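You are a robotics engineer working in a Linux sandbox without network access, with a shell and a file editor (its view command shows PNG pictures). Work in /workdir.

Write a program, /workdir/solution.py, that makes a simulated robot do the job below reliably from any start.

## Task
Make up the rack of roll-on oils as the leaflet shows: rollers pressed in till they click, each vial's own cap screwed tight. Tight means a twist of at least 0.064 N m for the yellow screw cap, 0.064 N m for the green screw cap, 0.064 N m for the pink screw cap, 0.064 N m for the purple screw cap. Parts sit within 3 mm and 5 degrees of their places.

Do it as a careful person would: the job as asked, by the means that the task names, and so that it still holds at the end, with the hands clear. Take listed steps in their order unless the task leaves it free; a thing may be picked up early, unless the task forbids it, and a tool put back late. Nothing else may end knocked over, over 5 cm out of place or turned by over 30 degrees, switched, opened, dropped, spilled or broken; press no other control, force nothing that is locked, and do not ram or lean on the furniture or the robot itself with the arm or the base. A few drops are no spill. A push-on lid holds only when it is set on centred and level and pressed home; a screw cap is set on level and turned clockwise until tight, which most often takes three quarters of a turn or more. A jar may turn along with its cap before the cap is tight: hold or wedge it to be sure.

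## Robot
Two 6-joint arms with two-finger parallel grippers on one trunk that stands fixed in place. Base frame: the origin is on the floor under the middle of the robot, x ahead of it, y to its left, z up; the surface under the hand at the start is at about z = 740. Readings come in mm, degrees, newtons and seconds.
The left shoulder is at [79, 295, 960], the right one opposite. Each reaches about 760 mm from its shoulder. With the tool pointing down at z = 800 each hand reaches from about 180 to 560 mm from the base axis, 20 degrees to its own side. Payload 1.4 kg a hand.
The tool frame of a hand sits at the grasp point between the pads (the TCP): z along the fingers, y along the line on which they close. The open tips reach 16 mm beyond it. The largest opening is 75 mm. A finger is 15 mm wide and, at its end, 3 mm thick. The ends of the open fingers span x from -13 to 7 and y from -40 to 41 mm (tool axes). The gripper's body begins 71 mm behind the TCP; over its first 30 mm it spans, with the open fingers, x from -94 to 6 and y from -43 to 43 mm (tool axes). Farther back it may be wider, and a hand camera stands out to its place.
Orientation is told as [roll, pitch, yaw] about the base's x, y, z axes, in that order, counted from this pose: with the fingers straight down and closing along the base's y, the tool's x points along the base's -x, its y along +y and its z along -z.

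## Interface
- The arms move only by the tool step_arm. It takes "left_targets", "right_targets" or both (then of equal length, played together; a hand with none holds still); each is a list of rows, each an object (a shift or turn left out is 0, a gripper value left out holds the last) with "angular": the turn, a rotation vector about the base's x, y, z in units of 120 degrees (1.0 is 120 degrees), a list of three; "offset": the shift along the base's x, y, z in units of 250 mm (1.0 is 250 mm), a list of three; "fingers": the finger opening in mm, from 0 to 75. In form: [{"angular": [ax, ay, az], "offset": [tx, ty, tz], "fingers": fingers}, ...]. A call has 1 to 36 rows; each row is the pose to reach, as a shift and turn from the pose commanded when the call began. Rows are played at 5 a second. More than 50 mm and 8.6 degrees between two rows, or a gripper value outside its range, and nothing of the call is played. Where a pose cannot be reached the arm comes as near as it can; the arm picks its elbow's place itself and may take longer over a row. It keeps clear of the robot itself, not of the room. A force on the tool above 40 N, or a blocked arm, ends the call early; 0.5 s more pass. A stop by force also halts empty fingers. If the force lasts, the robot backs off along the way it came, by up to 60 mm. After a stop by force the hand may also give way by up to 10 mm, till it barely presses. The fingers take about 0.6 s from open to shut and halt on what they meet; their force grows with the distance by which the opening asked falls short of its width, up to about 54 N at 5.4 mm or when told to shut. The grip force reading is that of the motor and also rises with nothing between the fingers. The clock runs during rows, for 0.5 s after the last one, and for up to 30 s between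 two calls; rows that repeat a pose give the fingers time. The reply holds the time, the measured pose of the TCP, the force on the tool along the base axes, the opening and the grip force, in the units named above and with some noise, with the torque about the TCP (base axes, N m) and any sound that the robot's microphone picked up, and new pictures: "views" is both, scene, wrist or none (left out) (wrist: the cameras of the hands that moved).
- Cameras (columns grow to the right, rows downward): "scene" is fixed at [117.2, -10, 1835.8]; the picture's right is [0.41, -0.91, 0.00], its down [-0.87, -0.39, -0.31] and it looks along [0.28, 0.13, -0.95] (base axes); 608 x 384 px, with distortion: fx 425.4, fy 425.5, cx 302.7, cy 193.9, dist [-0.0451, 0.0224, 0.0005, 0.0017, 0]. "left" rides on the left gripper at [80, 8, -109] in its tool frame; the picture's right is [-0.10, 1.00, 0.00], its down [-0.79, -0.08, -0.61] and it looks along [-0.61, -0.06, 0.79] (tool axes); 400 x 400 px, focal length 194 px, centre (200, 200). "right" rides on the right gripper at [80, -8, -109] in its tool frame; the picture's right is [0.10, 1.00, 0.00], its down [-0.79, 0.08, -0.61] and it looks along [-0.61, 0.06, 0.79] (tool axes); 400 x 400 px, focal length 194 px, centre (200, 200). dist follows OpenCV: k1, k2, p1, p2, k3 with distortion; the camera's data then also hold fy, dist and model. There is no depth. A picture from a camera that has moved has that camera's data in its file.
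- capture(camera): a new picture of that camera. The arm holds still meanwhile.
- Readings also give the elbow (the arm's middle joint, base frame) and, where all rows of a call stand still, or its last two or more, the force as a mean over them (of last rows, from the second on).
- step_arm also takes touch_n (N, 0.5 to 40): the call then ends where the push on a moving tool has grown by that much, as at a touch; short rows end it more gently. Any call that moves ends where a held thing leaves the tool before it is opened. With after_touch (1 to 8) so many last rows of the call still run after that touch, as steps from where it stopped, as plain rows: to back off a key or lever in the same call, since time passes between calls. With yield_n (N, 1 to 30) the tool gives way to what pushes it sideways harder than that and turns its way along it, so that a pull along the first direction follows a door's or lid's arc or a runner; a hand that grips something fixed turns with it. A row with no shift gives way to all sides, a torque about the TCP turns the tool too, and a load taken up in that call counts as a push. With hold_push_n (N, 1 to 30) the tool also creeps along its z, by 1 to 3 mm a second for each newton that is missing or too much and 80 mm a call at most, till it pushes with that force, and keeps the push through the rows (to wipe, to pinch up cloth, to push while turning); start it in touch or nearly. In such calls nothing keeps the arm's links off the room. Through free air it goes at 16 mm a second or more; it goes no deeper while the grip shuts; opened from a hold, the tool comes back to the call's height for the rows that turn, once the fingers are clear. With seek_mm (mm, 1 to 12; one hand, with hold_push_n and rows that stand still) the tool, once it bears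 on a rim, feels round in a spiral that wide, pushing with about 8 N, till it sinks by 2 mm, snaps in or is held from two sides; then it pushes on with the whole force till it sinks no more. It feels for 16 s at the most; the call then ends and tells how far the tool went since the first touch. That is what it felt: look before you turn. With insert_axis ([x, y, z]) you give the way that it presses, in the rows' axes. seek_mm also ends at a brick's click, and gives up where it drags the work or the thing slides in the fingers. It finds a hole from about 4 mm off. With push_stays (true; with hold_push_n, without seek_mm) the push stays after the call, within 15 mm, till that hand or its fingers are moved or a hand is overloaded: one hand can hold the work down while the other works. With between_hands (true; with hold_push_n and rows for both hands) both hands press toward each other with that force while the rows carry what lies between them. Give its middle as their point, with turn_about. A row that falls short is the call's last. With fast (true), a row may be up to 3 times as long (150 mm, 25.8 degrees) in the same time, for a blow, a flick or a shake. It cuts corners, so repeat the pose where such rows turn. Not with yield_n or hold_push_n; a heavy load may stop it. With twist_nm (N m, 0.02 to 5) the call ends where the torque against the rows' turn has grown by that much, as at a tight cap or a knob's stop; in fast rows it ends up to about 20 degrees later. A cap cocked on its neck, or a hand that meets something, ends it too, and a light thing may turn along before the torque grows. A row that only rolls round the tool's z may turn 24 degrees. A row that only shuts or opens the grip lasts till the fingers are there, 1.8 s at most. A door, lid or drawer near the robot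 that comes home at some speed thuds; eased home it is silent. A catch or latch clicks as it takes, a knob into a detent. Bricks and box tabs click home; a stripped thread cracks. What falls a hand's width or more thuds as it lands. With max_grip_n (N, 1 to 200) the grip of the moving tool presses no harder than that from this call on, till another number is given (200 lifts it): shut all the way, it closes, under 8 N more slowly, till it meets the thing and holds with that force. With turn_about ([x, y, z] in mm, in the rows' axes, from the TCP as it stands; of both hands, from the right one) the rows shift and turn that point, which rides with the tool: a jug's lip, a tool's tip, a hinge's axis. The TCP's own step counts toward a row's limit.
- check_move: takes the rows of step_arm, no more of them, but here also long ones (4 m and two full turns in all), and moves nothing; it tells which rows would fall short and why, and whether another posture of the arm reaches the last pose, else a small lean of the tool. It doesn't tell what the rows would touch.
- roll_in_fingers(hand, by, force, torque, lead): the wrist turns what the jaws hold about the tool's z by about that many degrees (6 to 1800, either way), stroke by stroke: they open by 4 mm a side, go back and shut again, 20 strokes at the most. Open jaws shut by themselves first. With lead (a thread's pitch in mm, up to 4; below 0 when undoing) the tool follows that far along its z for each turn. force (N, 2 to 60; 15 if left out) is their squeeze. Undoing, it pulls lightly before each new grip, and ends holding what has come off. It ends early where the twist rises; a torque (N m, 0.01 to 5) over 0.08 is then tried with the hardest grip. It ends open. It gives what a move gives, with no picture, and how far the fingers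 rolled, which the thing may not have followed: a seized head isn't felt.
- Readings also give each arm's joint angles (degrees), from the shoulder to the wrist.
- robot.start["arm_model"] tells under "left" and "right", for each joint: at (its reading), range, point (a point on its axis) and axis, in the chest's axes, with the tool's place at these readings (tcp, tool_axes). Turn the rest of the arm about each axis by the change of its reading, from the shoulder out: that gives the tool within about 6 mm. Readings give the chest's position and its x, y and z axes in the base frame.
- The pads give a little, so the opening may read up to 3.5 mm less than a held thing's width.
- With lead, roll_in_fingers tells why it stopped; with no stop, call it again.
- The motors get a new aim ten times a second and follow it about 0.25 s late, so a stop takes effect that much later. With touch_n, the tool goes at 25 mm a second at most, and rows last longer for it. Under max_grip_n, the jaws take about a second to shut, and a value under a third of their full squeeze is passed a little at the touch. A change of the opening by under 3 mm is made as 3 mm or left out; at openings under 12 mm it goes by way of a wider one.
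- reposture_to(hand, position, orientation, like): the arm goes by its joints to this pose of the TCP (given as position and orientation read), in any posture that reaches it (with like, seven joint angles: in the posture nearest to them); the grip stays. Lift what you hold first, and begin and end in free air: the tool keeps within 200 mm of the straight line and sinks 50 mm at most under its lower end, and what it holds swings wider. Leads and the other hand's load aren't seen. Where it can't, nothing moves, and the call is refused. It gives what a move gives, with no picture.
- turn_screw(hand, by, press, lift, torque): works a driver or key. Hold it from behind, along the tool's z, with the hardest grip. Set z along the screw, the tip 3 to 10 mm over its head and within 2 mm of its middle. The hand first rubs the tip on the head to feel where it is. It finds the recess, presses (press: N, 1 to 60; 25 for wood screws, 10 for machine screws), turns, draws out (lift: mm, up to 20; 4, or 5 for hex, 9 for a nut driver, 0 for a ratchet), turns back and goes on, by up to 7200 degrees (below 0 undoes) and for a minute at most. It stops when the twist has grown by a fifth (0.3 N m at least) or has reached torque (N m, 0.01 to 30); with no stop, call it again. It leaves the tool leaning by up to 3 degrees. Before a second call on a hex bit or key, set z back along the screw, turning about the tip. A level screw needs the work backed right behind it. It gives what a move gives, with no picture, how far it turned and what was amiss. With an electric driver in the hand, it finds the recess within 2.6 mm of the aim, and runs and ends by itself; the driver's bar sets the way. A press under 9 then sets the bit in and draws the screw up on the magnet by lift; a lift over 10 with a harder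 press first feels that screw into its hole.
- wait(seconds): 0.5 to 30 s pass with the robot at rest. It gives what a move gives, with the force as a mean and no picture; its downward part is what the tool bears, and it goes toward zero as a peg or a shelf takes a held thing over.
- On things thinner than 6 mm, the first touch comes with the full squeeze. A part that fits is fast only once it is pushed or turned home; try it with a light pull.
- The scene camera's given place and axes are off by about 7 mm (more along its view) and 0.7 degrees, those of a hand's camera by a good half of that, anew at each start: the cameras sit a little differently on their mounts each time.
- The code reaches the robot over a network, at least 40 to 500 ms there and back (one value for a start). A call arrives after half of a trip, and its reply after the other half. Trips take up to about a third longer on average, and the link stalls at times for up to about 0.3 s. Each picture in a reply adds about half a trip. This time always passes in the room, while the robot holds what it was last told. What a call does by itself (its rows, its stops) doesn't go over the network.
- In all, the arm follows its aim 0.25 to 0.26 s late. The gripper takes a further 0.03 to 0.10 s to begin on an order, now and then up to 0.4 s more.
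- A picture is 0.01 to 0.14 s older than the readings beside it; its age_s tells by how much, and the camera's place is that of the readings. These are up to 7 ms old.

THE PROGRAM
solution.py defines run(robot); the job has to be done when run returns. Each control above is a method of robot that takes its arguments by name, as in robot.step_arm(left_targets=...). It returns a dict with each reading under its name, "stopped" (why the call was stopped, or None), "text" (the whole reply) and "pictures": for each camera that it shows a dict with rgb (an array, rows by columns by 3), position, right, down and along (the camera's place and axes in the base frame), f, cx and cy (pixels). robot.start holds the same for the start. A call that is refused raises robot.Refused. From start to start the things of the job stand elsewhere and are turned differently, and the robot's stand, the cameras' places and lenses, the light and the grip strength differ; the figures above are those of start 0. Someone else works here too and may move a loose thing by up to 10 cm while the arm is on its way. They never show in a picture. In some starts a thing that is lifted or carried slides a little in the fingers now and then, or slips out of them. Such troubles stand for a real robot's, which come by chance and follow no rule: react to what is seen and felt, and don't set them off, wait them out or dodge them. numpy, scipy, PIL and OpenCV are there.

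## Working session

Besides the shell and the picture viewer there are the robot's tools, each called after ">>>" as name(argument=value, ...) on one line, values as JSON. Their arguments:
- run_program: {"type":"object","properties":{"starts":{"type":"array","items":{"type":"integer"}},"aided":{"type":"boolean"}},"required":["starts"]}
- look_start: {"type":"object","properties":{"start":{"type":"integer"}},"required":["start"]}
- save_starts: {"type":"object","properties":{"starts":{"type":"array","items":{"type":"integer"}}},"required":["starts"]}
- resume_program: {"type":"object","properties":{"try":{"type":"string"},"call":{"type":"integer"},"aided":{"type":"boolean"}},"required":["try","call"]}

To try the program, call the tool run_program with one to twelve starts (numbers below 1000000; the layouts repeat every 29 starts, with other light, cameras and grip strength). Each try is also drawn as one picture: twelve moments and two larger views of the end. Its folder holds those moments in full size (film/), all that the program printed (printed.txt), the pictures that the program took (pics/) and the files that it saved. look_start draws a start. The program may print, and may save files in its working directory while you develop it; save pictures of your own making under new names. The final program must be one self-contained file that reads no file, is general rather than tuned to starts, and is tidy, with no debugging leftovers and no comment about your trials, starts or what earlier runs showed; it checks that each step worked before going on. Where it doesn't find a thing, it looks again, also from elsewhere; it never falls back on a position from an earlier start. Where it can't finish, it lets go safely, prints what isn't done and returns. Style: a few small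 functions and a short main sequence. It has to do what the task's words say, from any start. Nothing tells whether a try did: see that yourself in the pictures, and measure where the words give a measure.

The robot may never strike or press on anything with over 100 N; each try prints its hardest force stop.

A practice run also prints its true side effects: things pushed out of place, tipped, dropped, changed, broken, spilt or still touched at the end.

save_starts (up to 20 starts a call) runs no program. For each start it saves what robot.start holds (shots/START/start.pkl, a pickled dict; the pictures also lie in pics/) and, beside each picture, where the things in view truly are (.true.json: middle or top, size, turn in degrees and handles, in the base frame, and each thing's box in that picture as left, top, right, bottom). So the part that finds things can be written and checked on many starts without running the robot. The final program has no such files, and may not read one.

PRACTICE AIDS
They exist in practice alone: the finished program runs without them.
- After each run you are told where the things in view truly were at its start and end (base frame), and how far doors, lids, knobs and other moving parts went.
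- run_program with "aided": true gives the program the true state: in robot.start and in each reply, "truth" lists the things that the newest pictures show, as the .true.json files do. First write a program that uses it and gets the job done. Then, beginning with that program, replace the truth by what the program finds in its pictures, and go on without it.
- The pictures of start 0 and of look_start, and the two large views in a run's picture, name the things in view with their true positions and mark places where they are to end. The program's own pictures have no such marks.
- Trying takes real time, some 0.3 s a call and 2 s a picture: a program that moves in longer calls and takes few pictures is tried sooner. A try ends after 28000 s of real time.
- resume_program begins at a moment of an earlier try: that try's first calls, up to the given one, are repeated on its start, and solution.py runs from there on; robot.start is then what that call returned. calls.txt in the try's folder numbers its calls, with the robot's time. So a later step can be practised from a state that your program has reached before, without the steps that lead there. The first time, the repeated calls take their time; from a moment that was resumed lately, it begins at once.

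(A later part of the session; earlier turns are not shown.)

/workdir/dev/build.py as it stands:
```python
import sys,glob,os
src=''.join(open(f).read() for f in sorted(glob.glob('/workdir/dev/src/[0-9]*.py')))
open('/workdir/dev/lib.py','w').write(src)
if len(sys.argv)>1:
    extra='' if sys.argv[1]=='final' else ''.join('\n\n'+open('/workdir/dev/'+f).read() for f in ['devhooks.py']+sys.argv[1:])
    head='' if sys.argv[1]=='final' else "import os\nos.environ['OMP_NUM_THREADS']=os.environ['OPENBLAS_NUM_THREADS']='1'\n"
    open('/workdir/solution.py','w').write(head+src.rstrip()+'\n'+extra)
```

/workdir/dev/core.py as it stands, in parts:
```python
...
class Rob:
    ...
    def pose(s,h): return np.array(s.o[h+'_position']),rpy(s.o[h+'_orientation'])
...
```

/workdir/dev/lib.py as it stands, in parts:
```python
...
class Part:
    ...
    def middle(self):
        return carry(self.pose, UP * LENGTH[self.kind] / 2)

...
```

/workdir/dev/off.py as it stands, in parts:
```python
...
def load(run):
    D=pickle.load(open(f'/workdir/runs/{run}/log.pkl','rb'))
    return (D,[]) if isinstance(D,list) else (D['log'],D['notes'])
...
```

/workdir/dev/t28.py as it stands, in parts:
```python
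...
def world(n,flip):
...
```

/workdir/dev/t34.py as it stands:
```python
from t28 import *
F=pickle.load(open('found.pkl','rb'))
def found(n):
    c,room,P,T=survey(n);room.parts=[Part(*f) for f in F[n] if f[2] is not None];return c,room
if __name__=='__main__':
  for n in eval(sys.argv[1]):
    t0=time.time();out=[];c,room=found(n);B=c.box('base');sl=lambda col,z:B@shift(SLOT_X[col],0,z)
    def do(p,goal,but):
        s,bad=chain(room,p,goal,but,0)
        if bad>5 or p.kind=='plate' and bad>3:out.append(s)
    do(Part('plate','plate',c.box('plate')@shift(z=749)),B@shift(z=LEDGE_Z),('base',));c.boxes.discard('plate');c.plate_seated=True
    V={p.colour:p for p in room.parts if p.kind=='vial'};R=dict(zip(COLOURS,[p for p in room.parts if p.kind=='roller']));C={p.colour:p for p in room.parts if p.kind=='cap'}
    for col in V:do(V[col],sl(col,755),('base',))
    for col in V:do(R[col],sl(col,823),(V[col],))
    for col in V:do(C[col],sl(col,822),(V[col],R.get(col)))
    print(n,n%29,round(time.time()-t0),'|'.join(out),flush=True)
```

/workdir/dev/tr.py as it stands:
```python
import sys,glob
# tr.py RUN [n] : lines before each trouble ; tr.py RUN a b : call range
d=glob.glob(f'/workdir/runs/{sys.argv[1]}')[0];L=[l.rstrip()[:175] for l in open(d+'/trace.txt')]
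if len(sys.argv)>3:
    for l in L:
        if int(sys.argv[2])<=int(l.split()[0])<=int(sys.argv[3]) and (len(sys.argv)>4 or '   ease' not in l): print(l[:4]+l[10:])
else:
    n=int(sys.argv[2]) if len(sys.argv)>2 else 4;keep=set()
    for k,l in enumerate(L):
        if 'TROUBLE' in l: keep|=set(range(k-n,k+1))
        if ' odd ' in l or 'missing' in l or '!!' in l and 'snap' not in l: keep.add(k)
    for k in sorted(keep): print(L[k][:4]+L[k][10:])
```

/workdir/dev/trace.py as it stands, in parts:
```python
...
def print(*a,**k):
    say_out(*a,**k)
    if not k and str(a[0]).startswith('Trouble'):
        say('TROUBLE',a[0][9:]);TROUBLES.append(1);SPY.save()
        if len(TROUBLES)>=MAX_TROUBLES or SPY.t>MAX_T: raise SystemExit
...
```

```bash
cd /workdir/dev; cat t28.py; nproc; (time (for a in "range(0,8)" "range(8,15)" "range(15,22)" "range(22,29)"; do OMP_NUM_THREADS=1 python3 t34.py "$a" > "/tmp/t34_${a//[(),]/_}.txt" 2>&1 & done; wait)) 2>&1 | grep real; cat /tmp/t34_*.txt | cut -c1-260
```

```text
from off import *
import json,glob
def layout(n):
    T={}
    for f in glob.glob(f'../shots/{n}/pics/*.true.json')+glob.glob(f'../shots/{n+29}/pics/*.true.json'):
        for t in json.load(open(f))['things']:T.setdefault((t['name'],tuple(np.round(np.array(t['centre'])/12))) if 'insert' in t['name'] else t['name'],t)
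    return list(T.values())
def world(n,flip):
    T=layout(n);c=Calibration();room=Room(c);room.parts=[];g=lambda k:[t for t in T if k in t['name']]
    for name in BOXES:
        if g(name) and name!='block' or name=='block' and g('roller block'):t=g(name)[0];c.set_box(name,(*t['centre'][:2],t['yaw']))
    if 'board' not in c.boxes: t=g('plate')[0] if n!=24 else g('base')[0];c.set_box('board',(555 if n==24 else 505,30 if n==24 else 80,-90))
    if 'block' not in c.boxes:x,y,h=c.state[c.index['board']];c.set_box('block',(x+55,y-228,h))
    if g('leaflet'):t=g('leaflet')[0];room.leaflet=shift(*t['centre'][:2])@turn(z=t['yaw'])@shift(y=-96)
    else: room.leaflet=c.box('board')@shift(y=180)
    for t in T:
        for k,key in (('vial','vial'),('cap','cap'),('roller','roller insert')):
            if key in t['name']:
                tilt=t['tilt'] if 20<t['tilt']<80 or t['tilt']>100 else 90*(t['tilt']>45)
                room.parts.append(Part(k,t['name'].split()[0],shift(*t['centre'])@shift(z=.3)@turn(z=t['yaw']+90+180*flip)@turn(y=tilt)@shift(z=-LENGTH[k]/2)))
    return c,room
def chain(room,part,goal,but,flipcheck):
    s=f'{part.name}{part.middle[:2].round().astype(int).tolist()}T{round(np.degrees(np.arccos(part.pose[2,2])))}:';bad=0
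    for k in range(6):
        try: side,g,pl=next_move(room,part,goal,but,0)
        except Trouble: part.pose=goal;return s+' FAIL',99
        c0=best_tools(room,side,part,g.frame(part),[g])[1][0];c1=best_tools(room,side,part,pl,[g],but if pl is goal else ())[1][0];bad=max(bad,c0+g.cost,c1)
        s+=f' {HAND[side][0]}{g.lean}{"L"*g.loose}({c0:.0f},{c1:.0f},{g.cost})';part.pose=pl@inverse(g.frame(part))@part.pose if g.loose else pl
        if pl is goal:break
    if part.kind=='cap':
        side,sw=best_sweep(room,part,28,but);lean=np.degrees(np.arccos(-sw[0][2,2]))
        if len(sw)<22: s+=f' sweep{6*len(sw)}@{lean:.0f}';bad=9
    return s,bad+(k>2)*9
if __name__=='__main__':
  for n in eval(sys.argv[1]):
    t0=time.time();out=[]
    for flip in (0,1):
        c,room=world(n,flip);B=c.box('base');sl=lambda col,z:B@shift(SLOT_X[col],0,z)
        def do(p,goal,but):
            if flip and p.pose[2,2]>.99:p.pose=goal;return
            s,bad=chain(room,p,goal,but,flip)
            if bad>5 or p.kind=='plate' and bad>3:out.append(s)
        do(Part('plate','plate',c.box('plate')@shift(z=749)),B@shift(z=LEDGE_Z),('base',));c.boxes.discard('plate');c.plate_seated=True
        V={p.colour:p for p in room.parts if p.kind=='vial'};R=dict(zip(COLOURS,[p for p in room.parts if p.kind=='roller']));C={p.colour:p for p in room.parts if p.kind=='cap'}
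        for col in V:do(V[col],sl(col,755),('base',))
        for col in R:do(R[col],sl(col,823),(V[col],))
        for col in C:do(C[col],sl(col,822),(V[col],R.get(col)))
    print(n,round(time.time()-t0),'|'.join(out),flush=True)
2
real	0m0.391s
Traceback (most recent call last):
  File "/workdir/dev/t34.py", line 7, in <module>
    t0=time.time();out=[];c,room=found(n);B=c.box('base');sl=lambda col,z:B@shift(SLOT_X[col],0,z)
                                 ~~~~~^^^
  File "/workdir/dev/t34.py", line 4, in found
    c,room,P,T=survey(n);room.parts=[Part(*f) for f in F[n] if f[2] is not None];return c,room
               ~~~~~~^^^
  File "/workdir/dev/off.py", line 29, in survey
    D=pickle.load(open('/workdir/dev/survey.pkl','rb'))[n];L,N=load(f'012_start{n}');P=pictures(L)[2:]
      ~~~~~~~~~~~~~~~~~~~~~~~~~~~~~~~~~~~~~~~~~~~~~~~~~^^^
KeyError: 0
Traceback (most recent call last):
  File "/workdir/dev/t34.py", line 7, in <module>
    t0=time.time();out=[];c,room=found(n);B=c.box('base');sl=lambda col,z:B@shift(SLOT_X[col],0,z)
                                 ~~~~~^^^
  File "/workdir/dev/t34.py", line 4, in found
    c,room,P,T=survey(n);room.parts=[Part(*f) for f in F[n] if f[2] is not None];return c,room
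               ~~~~~~^^^
  File "/workdir/dev/off.py", line 29, in survey
    D=pickle.load(open('/workdir/dev/survey.pkl','rb'))[n];L,N=load(f'012_start{n}');P=pictures(L)[2:]
      ~~~~~~~~~~~~~~~~~~~~~~~~~~~~~~~~~~~~~~~~~~~~~~~~~^^^
KeyError: 15
Traceback (most recent call last):
  File "/workdir/dev/t34.py", line 7, in <module>
    t0=time.time();out=[];c,room=found(n);B=c.box('base');sl=lambda col,z:B@shift(SLOT_X[col],0,z)
                                 ~~~~~^^^
  File "/workdir/dev/t34.py", line 4, in found
    c,room,P,T=survey(n);room.parts=[Part(*f) for f in F[n] if f[2] is not None];return c,room
               ~~~~~~^^^
  File "/workdir/dev/off.py", line 29, in survey
    D=pickle.load(open('/workdir/dev/survey.pkl','rb'))[n];L,N=load(f'012_start{n}');P=pictures(L)[2:]
      ~~~~~~~~~~~~~~~~~~~~~~~~~~~~~~~~~~~~~~~~~~~~~~~~~^^^
KeyError: 22
Traceback (most recent call last):
  File "/workdir/dev/t34.py", line 7, in <module>
    t0=time.time();out=[];c,room=found(n);B=c.box('base');sl=lambda col,z:B@shift(SLOT_X[col],0,z)
                                 ~~~~~^^^
  File "/workdir/dev/t34.py", line 4, in found
    c,room,P,T=survey(n);room.parts=[Part(*f) for f in F[n] if f[2] is not None];return c,room
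               ~~~~~~^^^
  File "/workdir/dev/off.py", line 29, in survey
    D=pickle.load(open('/workdir/dev/survey.pkl','rb'))[n];L,N=load(f'012_start{n}');P=pictures(L)[2:]
      ~~~~~~~~~~~~~~~~~~~~~~~~~~~~~~~~~~~~~~~~~~~~~~~~~^^^
KeyError: 8
```

```bash
cd /workdir/dev; python3 -c "
import pickle
print(sorted(pickle.load(open('survey.pkl','rb'))), sorted(pickle.load(open('found.pkl','rb'))))"; (time (for a in "range(0,15)" "range(15,29)"; do OMP_NUM_THREADS=1 timeout 560 python3 t28.py "$a" > "/tmp/t28_${a//[(),]/_}.txt" 2>&1 & done; wait)) 2>&1 | grep real; cat /tmp/t28_*.txt | cut -c1-300
```

```text
[58, 61, 62, 64, 65, 66, 69, 74, 75, 78, 82, 85] [58, 61, 62, 64, 65, 66, 69, 74, 75, 78, 82, 85]
real	8m25.969s
0 51 
1 40 
2 31 
3 45 roller[668, -8]T90: l-40(3,0,2) l10(0,0,0)|roller[668, -8]T90: l140(6,1,2) r-40(1,0,2) l10(0,0,0)
4 45 roller[514, 10]T135: r140(3,0,2) l-40(1,0,2) l10(0,0,0)
5 22 
6 37 
7 31 roller[692, 125]T90: l43.75L(3,0,1) r90(0,0,0) l55(1,0,0) l10(0,0,0)
8 26 
9 29 
10 22 
11 42 pink vial[677, 344]T90: l35L(0,0,0) l100(0,0,1) r60(1,0,1) l10(0,0,0)
12 32 
13 33 
14 20 
15 40 
16 28 roller[601, -164]T90: r-40(3,1,2) l10(0,0,0)
17 37 roller[697, 121]T135: l45.0L(0,0,0) r140(0,1,2) l-40(1,0,2) l10(0,0,0)
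18 25 
19 30 
20 79 roller[339, -58]T90: r40.0L(0,0,1) l-90(0,0,0) l-40(0,0,2) l10(0,0,0)|roller[339, -58]T90: r40.0L(0,0,1) l100(0,0,0) r55(2,0,0) l10(0,0,0)
21 21 
22 15 
23 42 
24 22 pink cap[564, -253]T0: r20(0,0,0) sweep108@20
25 12 pink cap[475, -150]T0: r20(0,0,0) sweep108@20
26 12 
27 101 roller[698, -39]T0: FAIL|roller[424, -120]T90: r0L(5,5,6) r0L(5,5,6) r0L(5,5,6) r0L(5,5,6) r0L(5,5,6) r0L(5,5,6)|yellow cap[538, -167]T0: r43.75L(6,0,1) l10(0,0,0)|pink cap[661, -308]T0: r30(0,0,0) sweep108@20|roller[424, -120]T90: r0L(5,5,6) r0L(5,5,6) r0L(5,5,6) r0L(5,5,6) r0L(5,5,6) r0L(5,
28 12 
```

```bash
cd /workdir/dev; cat /tmp/t28_*.txt | grep '^27'; cat > t63.py <<'E'
from t28 import *
c,room=world(27,0)
for k in c.boxes: print(k,c.state[c.index[k]].round())
for p in room.parts: print(p.name,p.middle.round(),round(np.degrees(np.arccos(p.pose[2,2]))))
print(room.leaflet[:2,3])
E
python3 t63.py; python3 tr.py 024_start27 60 | cut -c1-200; ls ../runs | tail -30 | tr '\n' ' '
```

```text
27 101 roller[698, -39]T0: FAIL|roller[424, -120]T90: r0L(5,5,6) r0L(5,5,6) r0L(5,5,6) r0L(5,5,6) r0L(5,5,6) r0L(5,5,6)|yellow cap[538, -167]T0: r43.75L(6,0,1) l10(0,0,0)|pink cap[661, -308]T0: r30(0,0,0) sweep108@20|roller[424, -120]T90: r0L(5,5,6) r0L(5,5,6) r0L(5,5,6) r0L(5,5,6) r0L(5,5,6) r0L(5,5,6)
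board [505.  80. -90.]
plate [595.  40. -90.]
base [495.  30. -90.]
block [ 560. -148.  -90.]
yellow vial [515. 280. 786.] 0
green vial [465. 265. 786.] 0
pink vial [597. 351. 786.] 0
purple vial [460. 188. 786.] 0
roller [698. -39. 751.] 0
yellow cap [ 538. -167.  763.] 0
roller [655.  51. 760.] 0
green cap [ 475. -132.  763.] 0
roller [ 424. -120.  748.] 90
pink cap [ 661. -308.  763.] 0
roller [ 507. -350.  748.] 90
purple cap [ 444. -263.  763.] 0
[685.  80.]
  74 STEP rack_vial green
  74 plan green vial left lean 15 cost 0  -> goal
  76   locate green vial [468. 264. 786.] T0 | true T0 err [-1.3  0.4  0. ] q 0.82
  78   locate green vial [468. 264. 786.] T0 | true T0 err [-1.3  0.4  0. ] q 0.87
  80     ease [465.8 264.7 802.5] off [-0.6  0.   0.2] [ 0.1  0.2 -0.3]
  83   pick opening 28.1 true-est in tool [-1.2  0.8  1.1] T1/1 sight [-0.4  2.2]
  85   look base [68. 32.] err [-1.  -0.2]
  87   look base [60. 37.] err [-0.8 -0.5]
  87   load 28.1 true-est in tool [-1.4  0.8  0.7] T0/0 sight [-0.4  2.2]
  87   AIM ERROR vial [ 0.8 -0.8] z -0.3 target [0.8 0.5]
  88     ease [497.4  59.  843.5] off [-1.4 -0.3 -1.2] [ 0.2  0.2 -0. ]
  89     ease [497.4  59.  826.5] off [-0.8  0.5 -2.3] [ 0.3  0.1 -0.1]
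  90     ease [497.4  59.  807.5] off [-1.1  0.9  1.2] [ 0.  -0.2  0.1]
  90   release green vial [497.4  59.2 755.2]
  93   look base [53. 35.] err [-0.5  0.5]
  93   seated green vial [499.  59. 792.] T0 | true T0 err [0.5 0.5 0. ] q 0.46 z -0.5 [ 0. 88.  0.  0.]
  93 STEP rack_vial pink
  93 plan pink vial left lean 20 cost 0  -> goal
  95   locate pink vial [600. 349. 786.] T0 | true T0 err [-1.7  0.2  0. ] q 0.65
  97   locate pink vial [600. 349. 786.] T0 | true T0 err [-1.7  0.4  0. ] q 0.69
  99     ease [597.9 348.9 802.3] off [-0.6  0.1 -0.6] [-0.   0.1  0.1]
 102   pick opening 28.1 true-est in tool [-1.4 -0.6  0.7] T1/1 sight [-1.   2.2]
 104   look base [46. 18.] err [-0.9 -0.7]
 106   look base [43. 15.] err [-1.  -1.2]
 106   load 28.1 true-est in tool [-0.2  0.7 -0.4] T1/1 sight [-1.   2.2]
 106   AIM ERROR vial [-0.5 -0.8] z 0.5 target [1.  1.2]
 107     ease [495.8   3.4 842.4] off [-2.8  1.7 -2.4] [0.3 0.6 0.1]
 108     ease [495.8   3.4 825.4] off [-0.9  1.  -0.4] [-0.   0.1  0.1]
 109     ease [495.8   3.4 806.4] off [-1.   0.8  0.4] [ 0.1 -0.   0.1]
 109   release pink vial [496.6   2.5 754.4]
 112   look base [51. 12.] err [-1.  -0.8]
 112   seated pink vial [498.   2. 792.] T0 | true T0 err [ 1.1  0.2 -0. ] q 0.22 z -1.0 [ 0.  0. 62.  0.]
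 112 STEP rack_vial purple
 112 plan purple vial left lean 25 cost 0  -> goal
 114   locate purple vial [462. 187. 786.] T0 | true T0 err [-1.6  0.1  0. ] q 0.80
 116   locate purple vial [462. 187. 786.] T0 | true T0 err [-1.4  0.1  0. ] q 0.85
 118     ease [459.5 187.9 802.1] off [-1.3  0.5 -0.1] [-0.   0.2  0. ]
 121   pick opening 27.8 true-est in tool [-1.5  0.9  0.6] T1/1 sight [-0.8  2.2]
 123   look base [34. 14.] err [-1.3 -0.6]
 125   look base [30. 11.] err [-1.4 -1. ]
 125   load 27.8 true-est in tool [-0.9  1.1  0.3] T2/1 sight [-0.8  1.5]
 125   AIM ERROR vial [ 0.1 -1.1] z 0.1 target [1.4 1. ]
 126     ease [494.4 -51.3 843.4] off [-1.4  1.1 -0.7] [0.3 0.2 0. ]
 127     ease [494.4 -51.3 826.4] off [-1.6  1.2 -4.3] [0.3 0.2 0. ]
 128     ease [494.4 -51.3 807.4] off [-1.3  1.   1. ] [0.3 0.  0.2]
 128   release purple vial [495.4 -53.  755. ]
 131   look base [31. 11.] err [-1.6 -1.2]
 131   seated purple vial [496. -54. 792.] T0 | true T0 err [ 0.4 -0.2  0. ] q 0.30 z -0.5 [ 0.  0.  1. 91.]
 131 STEP fit_roller yellow
 131 plan roller right lean 90 cost 2  -> [312.  -8. 748.] T90
 134   locate roller [ 424. -123.  748.] T90 | true T90 err [-0.2 -2.2  0.4] q 0.77
 134 plan roller right lean 100 cost 2  -> [312.  -8. 748.] T90
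 136   locate roller [ 424. -122.  748.] T90 | true T90 err [-0.6 -1.2  0.4] q 0.73
 136 plan roller right lean 90 cost 2  -> [312.  -8. 748.] T90
 138   locate roller [ 424. -121.  748.] T90 | true T90 err [-0.6 -0.8  0.4] q 0.74
 140   locate roller [ 424. -123.  751.] T0 | true T90 err [-0.8 -2.8  3. ] q 0.91
 140 plan roller left lean 25 cost 0  -> goal
 143   locate roller [ 424. -122.  748.] T90 | true T90 err [-0.8 -1.2  0.4] q 0.98
 143 plan roller right lean 90 cost 2  -> [312.  -8. 748.] T90
 146   locate roller [ 425. -123.  751.] T0 | true T90 err [ 0.2 -2.4  3. ] q 0.83
 146 TROUBLE it stays unclear how the roller lies.
 183   odd roller [ 424. -121.  749.] T135 | true T90 err [-0.8 -0.   1.2]
 250     ease [320.8   0.8 759. ] off [0.1 0.2 0.7] [-0.  -0.1  0.1]
 250   release roller [312.3  -7.6 748.1]
 252 plan roller left lean 55 cost 0  -> [ 320. -100.  740.] T0
 255   locate roller [322.   1. 751.] T0 | true T90 err [-2.1 -0.4  3. ] q 0.57
 255 plan roller left lean 15 cost 0  -> goal
 257   locate roller [321.   1. 748.] T90 | true T90 err [-2.3 -0.8  0.4] q 0.84
 257 plan roller left lean 55 cost 0  -> [ 320. -100.  740.] T0
 259   locate roller [321.   1. 748.] T90 | true T90 err [-2.5 -0.6  0.4] q 0.56
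 261   locate roller [321.   2. 748.] T90 | true T90 err [-2.9  0.6  0.4] q 0.72
 263     ease [328.8   9.6 759.5] off [ 3.4 -1.9  3.4] [-0.5 -0.9  0. ]
 266   pick opening 15.6 true-est in tool [-2.8 -1.  -0.1] T90/90 sight [  4.4 -20.2]
 268     ease [312.7 -87.4 762.5] off [0.7 0.8 0.8] [-0.  -0.1  0.1]
 268   release roller [320.8 -99.2 739.9]
 270 plan roller left lean 15 cost 0  -> goal
 272   locate roller [321. -99. 751.] T0 | true T0 err [-0.9 -1.2  0. ] q 1.05
 274   locate roller [321. -99. 751.] T0 | true T0 err [-0.9 -1.2  0. ] q 0.85
 276     ease [318.6 -95.1 767.7] off [-0.2  0.3 -0.6] [0.3 0.1 0.3]
 279   pick opening 15.6 true-est in tool [ 0.4  0.5 -0.6] T1/0 sight [  3.8 -24.8]
 281   look base [62. 31.] err [-1.4  0.1]
 283   look base [63. 30.] err [-1.5  0. ]
 283   load 15.6 true-est in tool [-0.5  0.7 -0.1] T1/0 sight [ 1.6 22.5]
 283   AIM ERROR roller [0.4 0.3] z 0.2 target [0.4 0. ]
 284     ease [493.6  61.2 859.7] off [-0.7 -0.2  1.2] [ 0.  0. -0.]
 285     ease [493.6  61.2 847.7] off [-0.4 -1.1  1.1] [-0.1 -0.1 -0.1]
 286     press 8 off [-0.3  0.6  0. ] F [ 3.5 -2.2  7.1]
 287    !! snap None
 287     press 15 off [-0.4  1.  -2.5] F [-0.4 -0.7 14.5]
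 288     press 21 off [-1.4  0.2 -4.5] F [-1.   0.1 18.5]
 289   release roller [497.9  59.5 821.2]
 292   look base [62. 31.] err [-1.4  0.5]
 292   seated roller [498.  59. 832.] T0 | true T0 err [-0.3  0.5  0. ] q 1.23 z -1.0
 292 STEP fit_roller pink
 292 plan roller left lean 45 cost 0  -> [ 320. -100.  740.] T0
 294   locate roller [656.  50. 760.] T0 | true T0 err [-1.3  1.4  0. ] q 1.36
 296   locate roller [656.  50. 760.] T0 | true T0 err [-1.3  1.4  0. ] q 1.19
 298     ease [648.9  56.6 772.9] off [0.2 0.4 1.2] [ 0.2 -0.1 -0. ]
 301   pick opening 15.6 true-est in tool [-2.4  1.6  0.4] T3/0 sight [0. 9.]
 303     ease [315.1 -91.6 764.2] off [-0.6  0.7 -0.2] [ 0.2  0.1 -0.2]
 303   release roller [319.3 -99.2 738.8]
 305 plan roller left lean 20 cost 0  -> goal
 307   locate roller [ 320. -100.  751.] T0 | true T0 err [-1.7 -0.   0. ] q 0.95
 309   locate roller [320. -99. 751.] T0 | true T0 err [-1.5  0.4  0. ] q 0.76
 311     ease [317.5 -94.6 767.3] off [-0.3  0.9  0. ] [0.2 0.  0.1]
 314   pick opening 15.6 true-est in tool [-0.5  0.2 -0.5] T0/0 sight [  3.4 -51. ]
 316   look base [49. 12.] err [-1.4  0. ]
 318   look base [51. 13.] err [-1.4 -0.4]
 318   load 15.6 true-est in tool [-2.3  0.2  0.5] T0/0 sight [  1.6 -10.5]
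 318   AIM ERROR roller [ 2.6 -0.7] z 0.3 target [-0.6 -0.5]
 319     ease [492.4   6.1 860.7] off [ 0.3 -0.3  0. ] [-0.1 -0.  -0.2]
 320     ease [492.4   6.1 848.7] off [-0.1  0.9  1.6] [-0.1 -0.  -0.1]
 321     press 8 off [-1.6  0.2  0.1] F [ 0.3 -0.9  8.4]
 322    !! snap None
 322     press 15 off [-2.4  1.  -2.5] F [ 0.5 -0.9 14. ]
 323     press 21 off [-4.3  0.1 -4.6] F [ 0.7 -0.7 20.7]
 324   release roller [495.8   3.1 821.1]
 327   look base [51. 13.] err [-1.4 -0.4]
 327   seated roller [497.   2. 832.] T0 | true T0 err [ 0.6 -0.4  0. ] q 1.22 z -1.5
 327 STEP fit_roller purple
 327 plan roller right lean 55.0 cost 3 loose -> [380.  80. 751.] T0
 330   locate roller [698. -41. 751.] T0 | true T0 err [-1.   1.4  0. ] q -0.30
 330 TROUBLE the roller is no longer where it was.
 367 SURVEY {'block': [609.0, -200.0, 90.0], 'board': [555.0, 29.0, -90.0], 'base': [497.0, 31.0, 269.0]}
 367   rack ['vial! roller!', 'vial! roller!', 'vial! roller!', 'vial!']
 367 plan roller right lean 55.0 cost 3 loose -> [380.  80. 751.] T0
 369   locate roller [698. -41. 751.] T0 | true T0 err [-1.   1.6  0. ] q -0.27
 369 TROUBLE the roller is no longer where it was.
 400 SURVEY {'block': [609.0, -200.0, 89.0], 'board': [555.0, 28.0, -90.0], 'base': [498.0, 31.0, 269.0]}
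 400   rack ['vial! roller!', 'vial! roller!', 'vial! roller!', 'vial!']
 400 plan roller right lean 55.0 cost 3 loose -> [380.  80. 751.] T0
 402   locate roller [698. -42. 751.] T0 | true T0 err [-0.8 -0.   0. ] q -0.28
 402 TROUBLE the roller is no longer where it was.
 433 SURVEY {'block': [609.0, -200.0, 90.0], 'board': [555.0, 28.0, -90.0], 'base': [498.0, 31.0, 269.0]}
 433   rack ['vial! roller!', 'vial! roller!', 'vial! roller!', 'vial!']
 433 plan roller right lean 55.0 cost 1 loose -> [380.  80. 751.] T0
 435   locate roller [698. -42. 751.] T0 | true T0 err [-1.2  0.4  0. ] q -0.25
 435 TROUBLE the roller is no longer where it was.
012_start69 012_start74 012_start75 012_start78 012_start82 012_start85 013_start28 014_start28 015_start28 016_start28 017_start28 018_start28 019_start28 020_start28 021_start0 021_start22 021_start28 022_start0 023_start0 024_start0 024_start1 024_start2 024_start22 024_start24 024_start27 024_start3 024_start4 024_start5 024_start7 025_start5 
```

>>> look_start(start=27)

```text
time_s: 0.0
left_position: [271.3, 455.6, 968.4]
left_orientation: [1.0, 0.0, 0.1]
left_ft_force: [-0.8, -0.3, -0.2]
left_wrist_torque: [-0.01, -0.01, 0.04]
left_grip_width: 74.9
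left_grip_force: 0.0
left_joint angles: [-30.9, 5.5, 0.0, 101.5, 72.5, 90.9, -30.8]
left_elbow: [99.0, 323.2, 1223.1]
right_position: [253.8, -474.2, 967.6]
right_orientation: [-1.0, 0.0, -0.3]
right_ft_force: [-0.7, 0.1, 0.6]
right_wrist_torque: [0.02, 0.01, 0.0]
right_grip_width: 74.9
right_grip_force: 0.0
right_joint angles: [-35.8, 4.5, 0.0, 102.7, 72.2, 90.8, -35.5]
right_elbow: [93.1, -323.9, 1222.9]
chest position: [-0.0, 0.1, 959.9]
chest axes: [[1.0, 0.0, 0.0], [0.0, 1.0, 0.0], [0.0, 0.0, 1.0]]
pictures: runs/026_start27/pics/000_scene.png, runs/026_start27/pics/000_right.png, runs/026_start27/pics/000_left.png
```

```bash
cd /workdir/dev; sed -i 's/(555 if n==24 else 505,30 if n==24 else 80,-90)/(555 if n in (24,27) else 505,30 if n in (24,27) else 80,-90)/' t28.py; OMP_NUM_THREADS=1 python3 t28.py "[27]"; cat devhooks.py; cat tr.py
```

```text
27 26 pink cap[661, -308]T0: r30(0,0,0) sweep108@20
import pickle, time, traceback, io, os, resource
np.set_printoptions(precision=1, suppress=True, linewidth=200)
class Spy:
    def __init__(s, robot):
        s.r = robot; s.start = robot.start; s.Refused = robot.Refused; s.log = [dict(name='start', args={}, o=s.slim(robot.start))]; s.notes=[]; s.truth=[]; s.t=0; s.first=0
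    def slim(s,o): return {k:v for k,v in o.items() if k not in('pictures','text','arm_model')}
    def __getattr__(s, name):
        if name.startswith('__'): raise AttributeError(name)
        def call(**k):
            o = getattr(s.r, name)(**k); s.log.append(dict(name=name, args={a:b for a,b in k.items() if 'targets' not in a}, o=s.slim(o)))
            if name=='capture': s.truth=o.get('truth') or []
            s.t=o.get('time_s',s.t)
            if o.get('heard') or o.get('stopped'): say('   !!',o.get('heard'),o.get('stopped'))
            return o
        return call
    @property
    def n(s): return s.first+len(s.log)-1
    def note(s, tag, **k): s.notes.append(dict(tag=tag, call=s.n, **k))
    def save(s): pickle.dump(dict(log=s.log, notes=s.notes, first=s.first), open('log.pkl', 'wb'))
SPY=None
def say(*a):
    with open('trace.txt','a') as f: print(f'{SPY.n:4d} {SPY.t:5.0f}',*a,file=f)
def truth_of(things,name): return [t for t in things if name in t['name']]
def checkpoint(name,obj):
    class Q(pickle.Pickler):
        def persistent_id(s,o):
            if o is SPY: return 'robot'
            if o is SPY.Refused: return 'refused'
            if isinstance(o,type) and globals().get(o.__name__) is o: return 'class '+o.__name__
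    for a in obj.arms.values(): a.reply={k:v for k,v in a.reply.items() if k!='pictures'}
    with open(f'cp_{SPY.n}_{name}.pkl','wb') as f: Q(f).dump(obj)
def restore(path):
    class U(pickle.Unpickler):
        def persistent_load(s,k): return SPY if k=='robot' else SPY.Refused if k=='refused' else globals()[k[6:]]
    SPY.first=int(os.path.basename(path).split('_')[1])
    return U(open(path,'rb')).load()
import sys,glob
# tr.py RUN [n] : lines before each trouble ; tr.py RUN a b : call range
d=glob.glob(f'/workdir/runs/{sys.argv[1]}')[0];L=[l.rstrip()[:175] for l in open(d+'/trace.txt')]
if len(sys.argv)>3:
    for l in L:
        if int(sys.argv[2])<=int(l.split()[0])<=int(sys.argv[3]) and (len(sys.argv)>4 or '   ease' not in l): print(l[:4]+l[10:])
else:
    n=int(sys.argv[2]) if len(sys.argv)>2 else 4;keep=set()
    for k,l in enumerate(L):
        if 'TROUBLE' in l: keep|=set(range(k-n,k+1))
        if ' odd ' in l or 'missing' in l or '!!' in l and 'snap' not in l: keep.add(k)
    for k in sorted(keep): print(L[k][:4]+L[k][10:])
```

```bash
cd /workdir/dev
python3 build.py trace.py; python3 -c "import ast;ast.parse(open('../solution.py').read())"
```

```text
(no output)
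```

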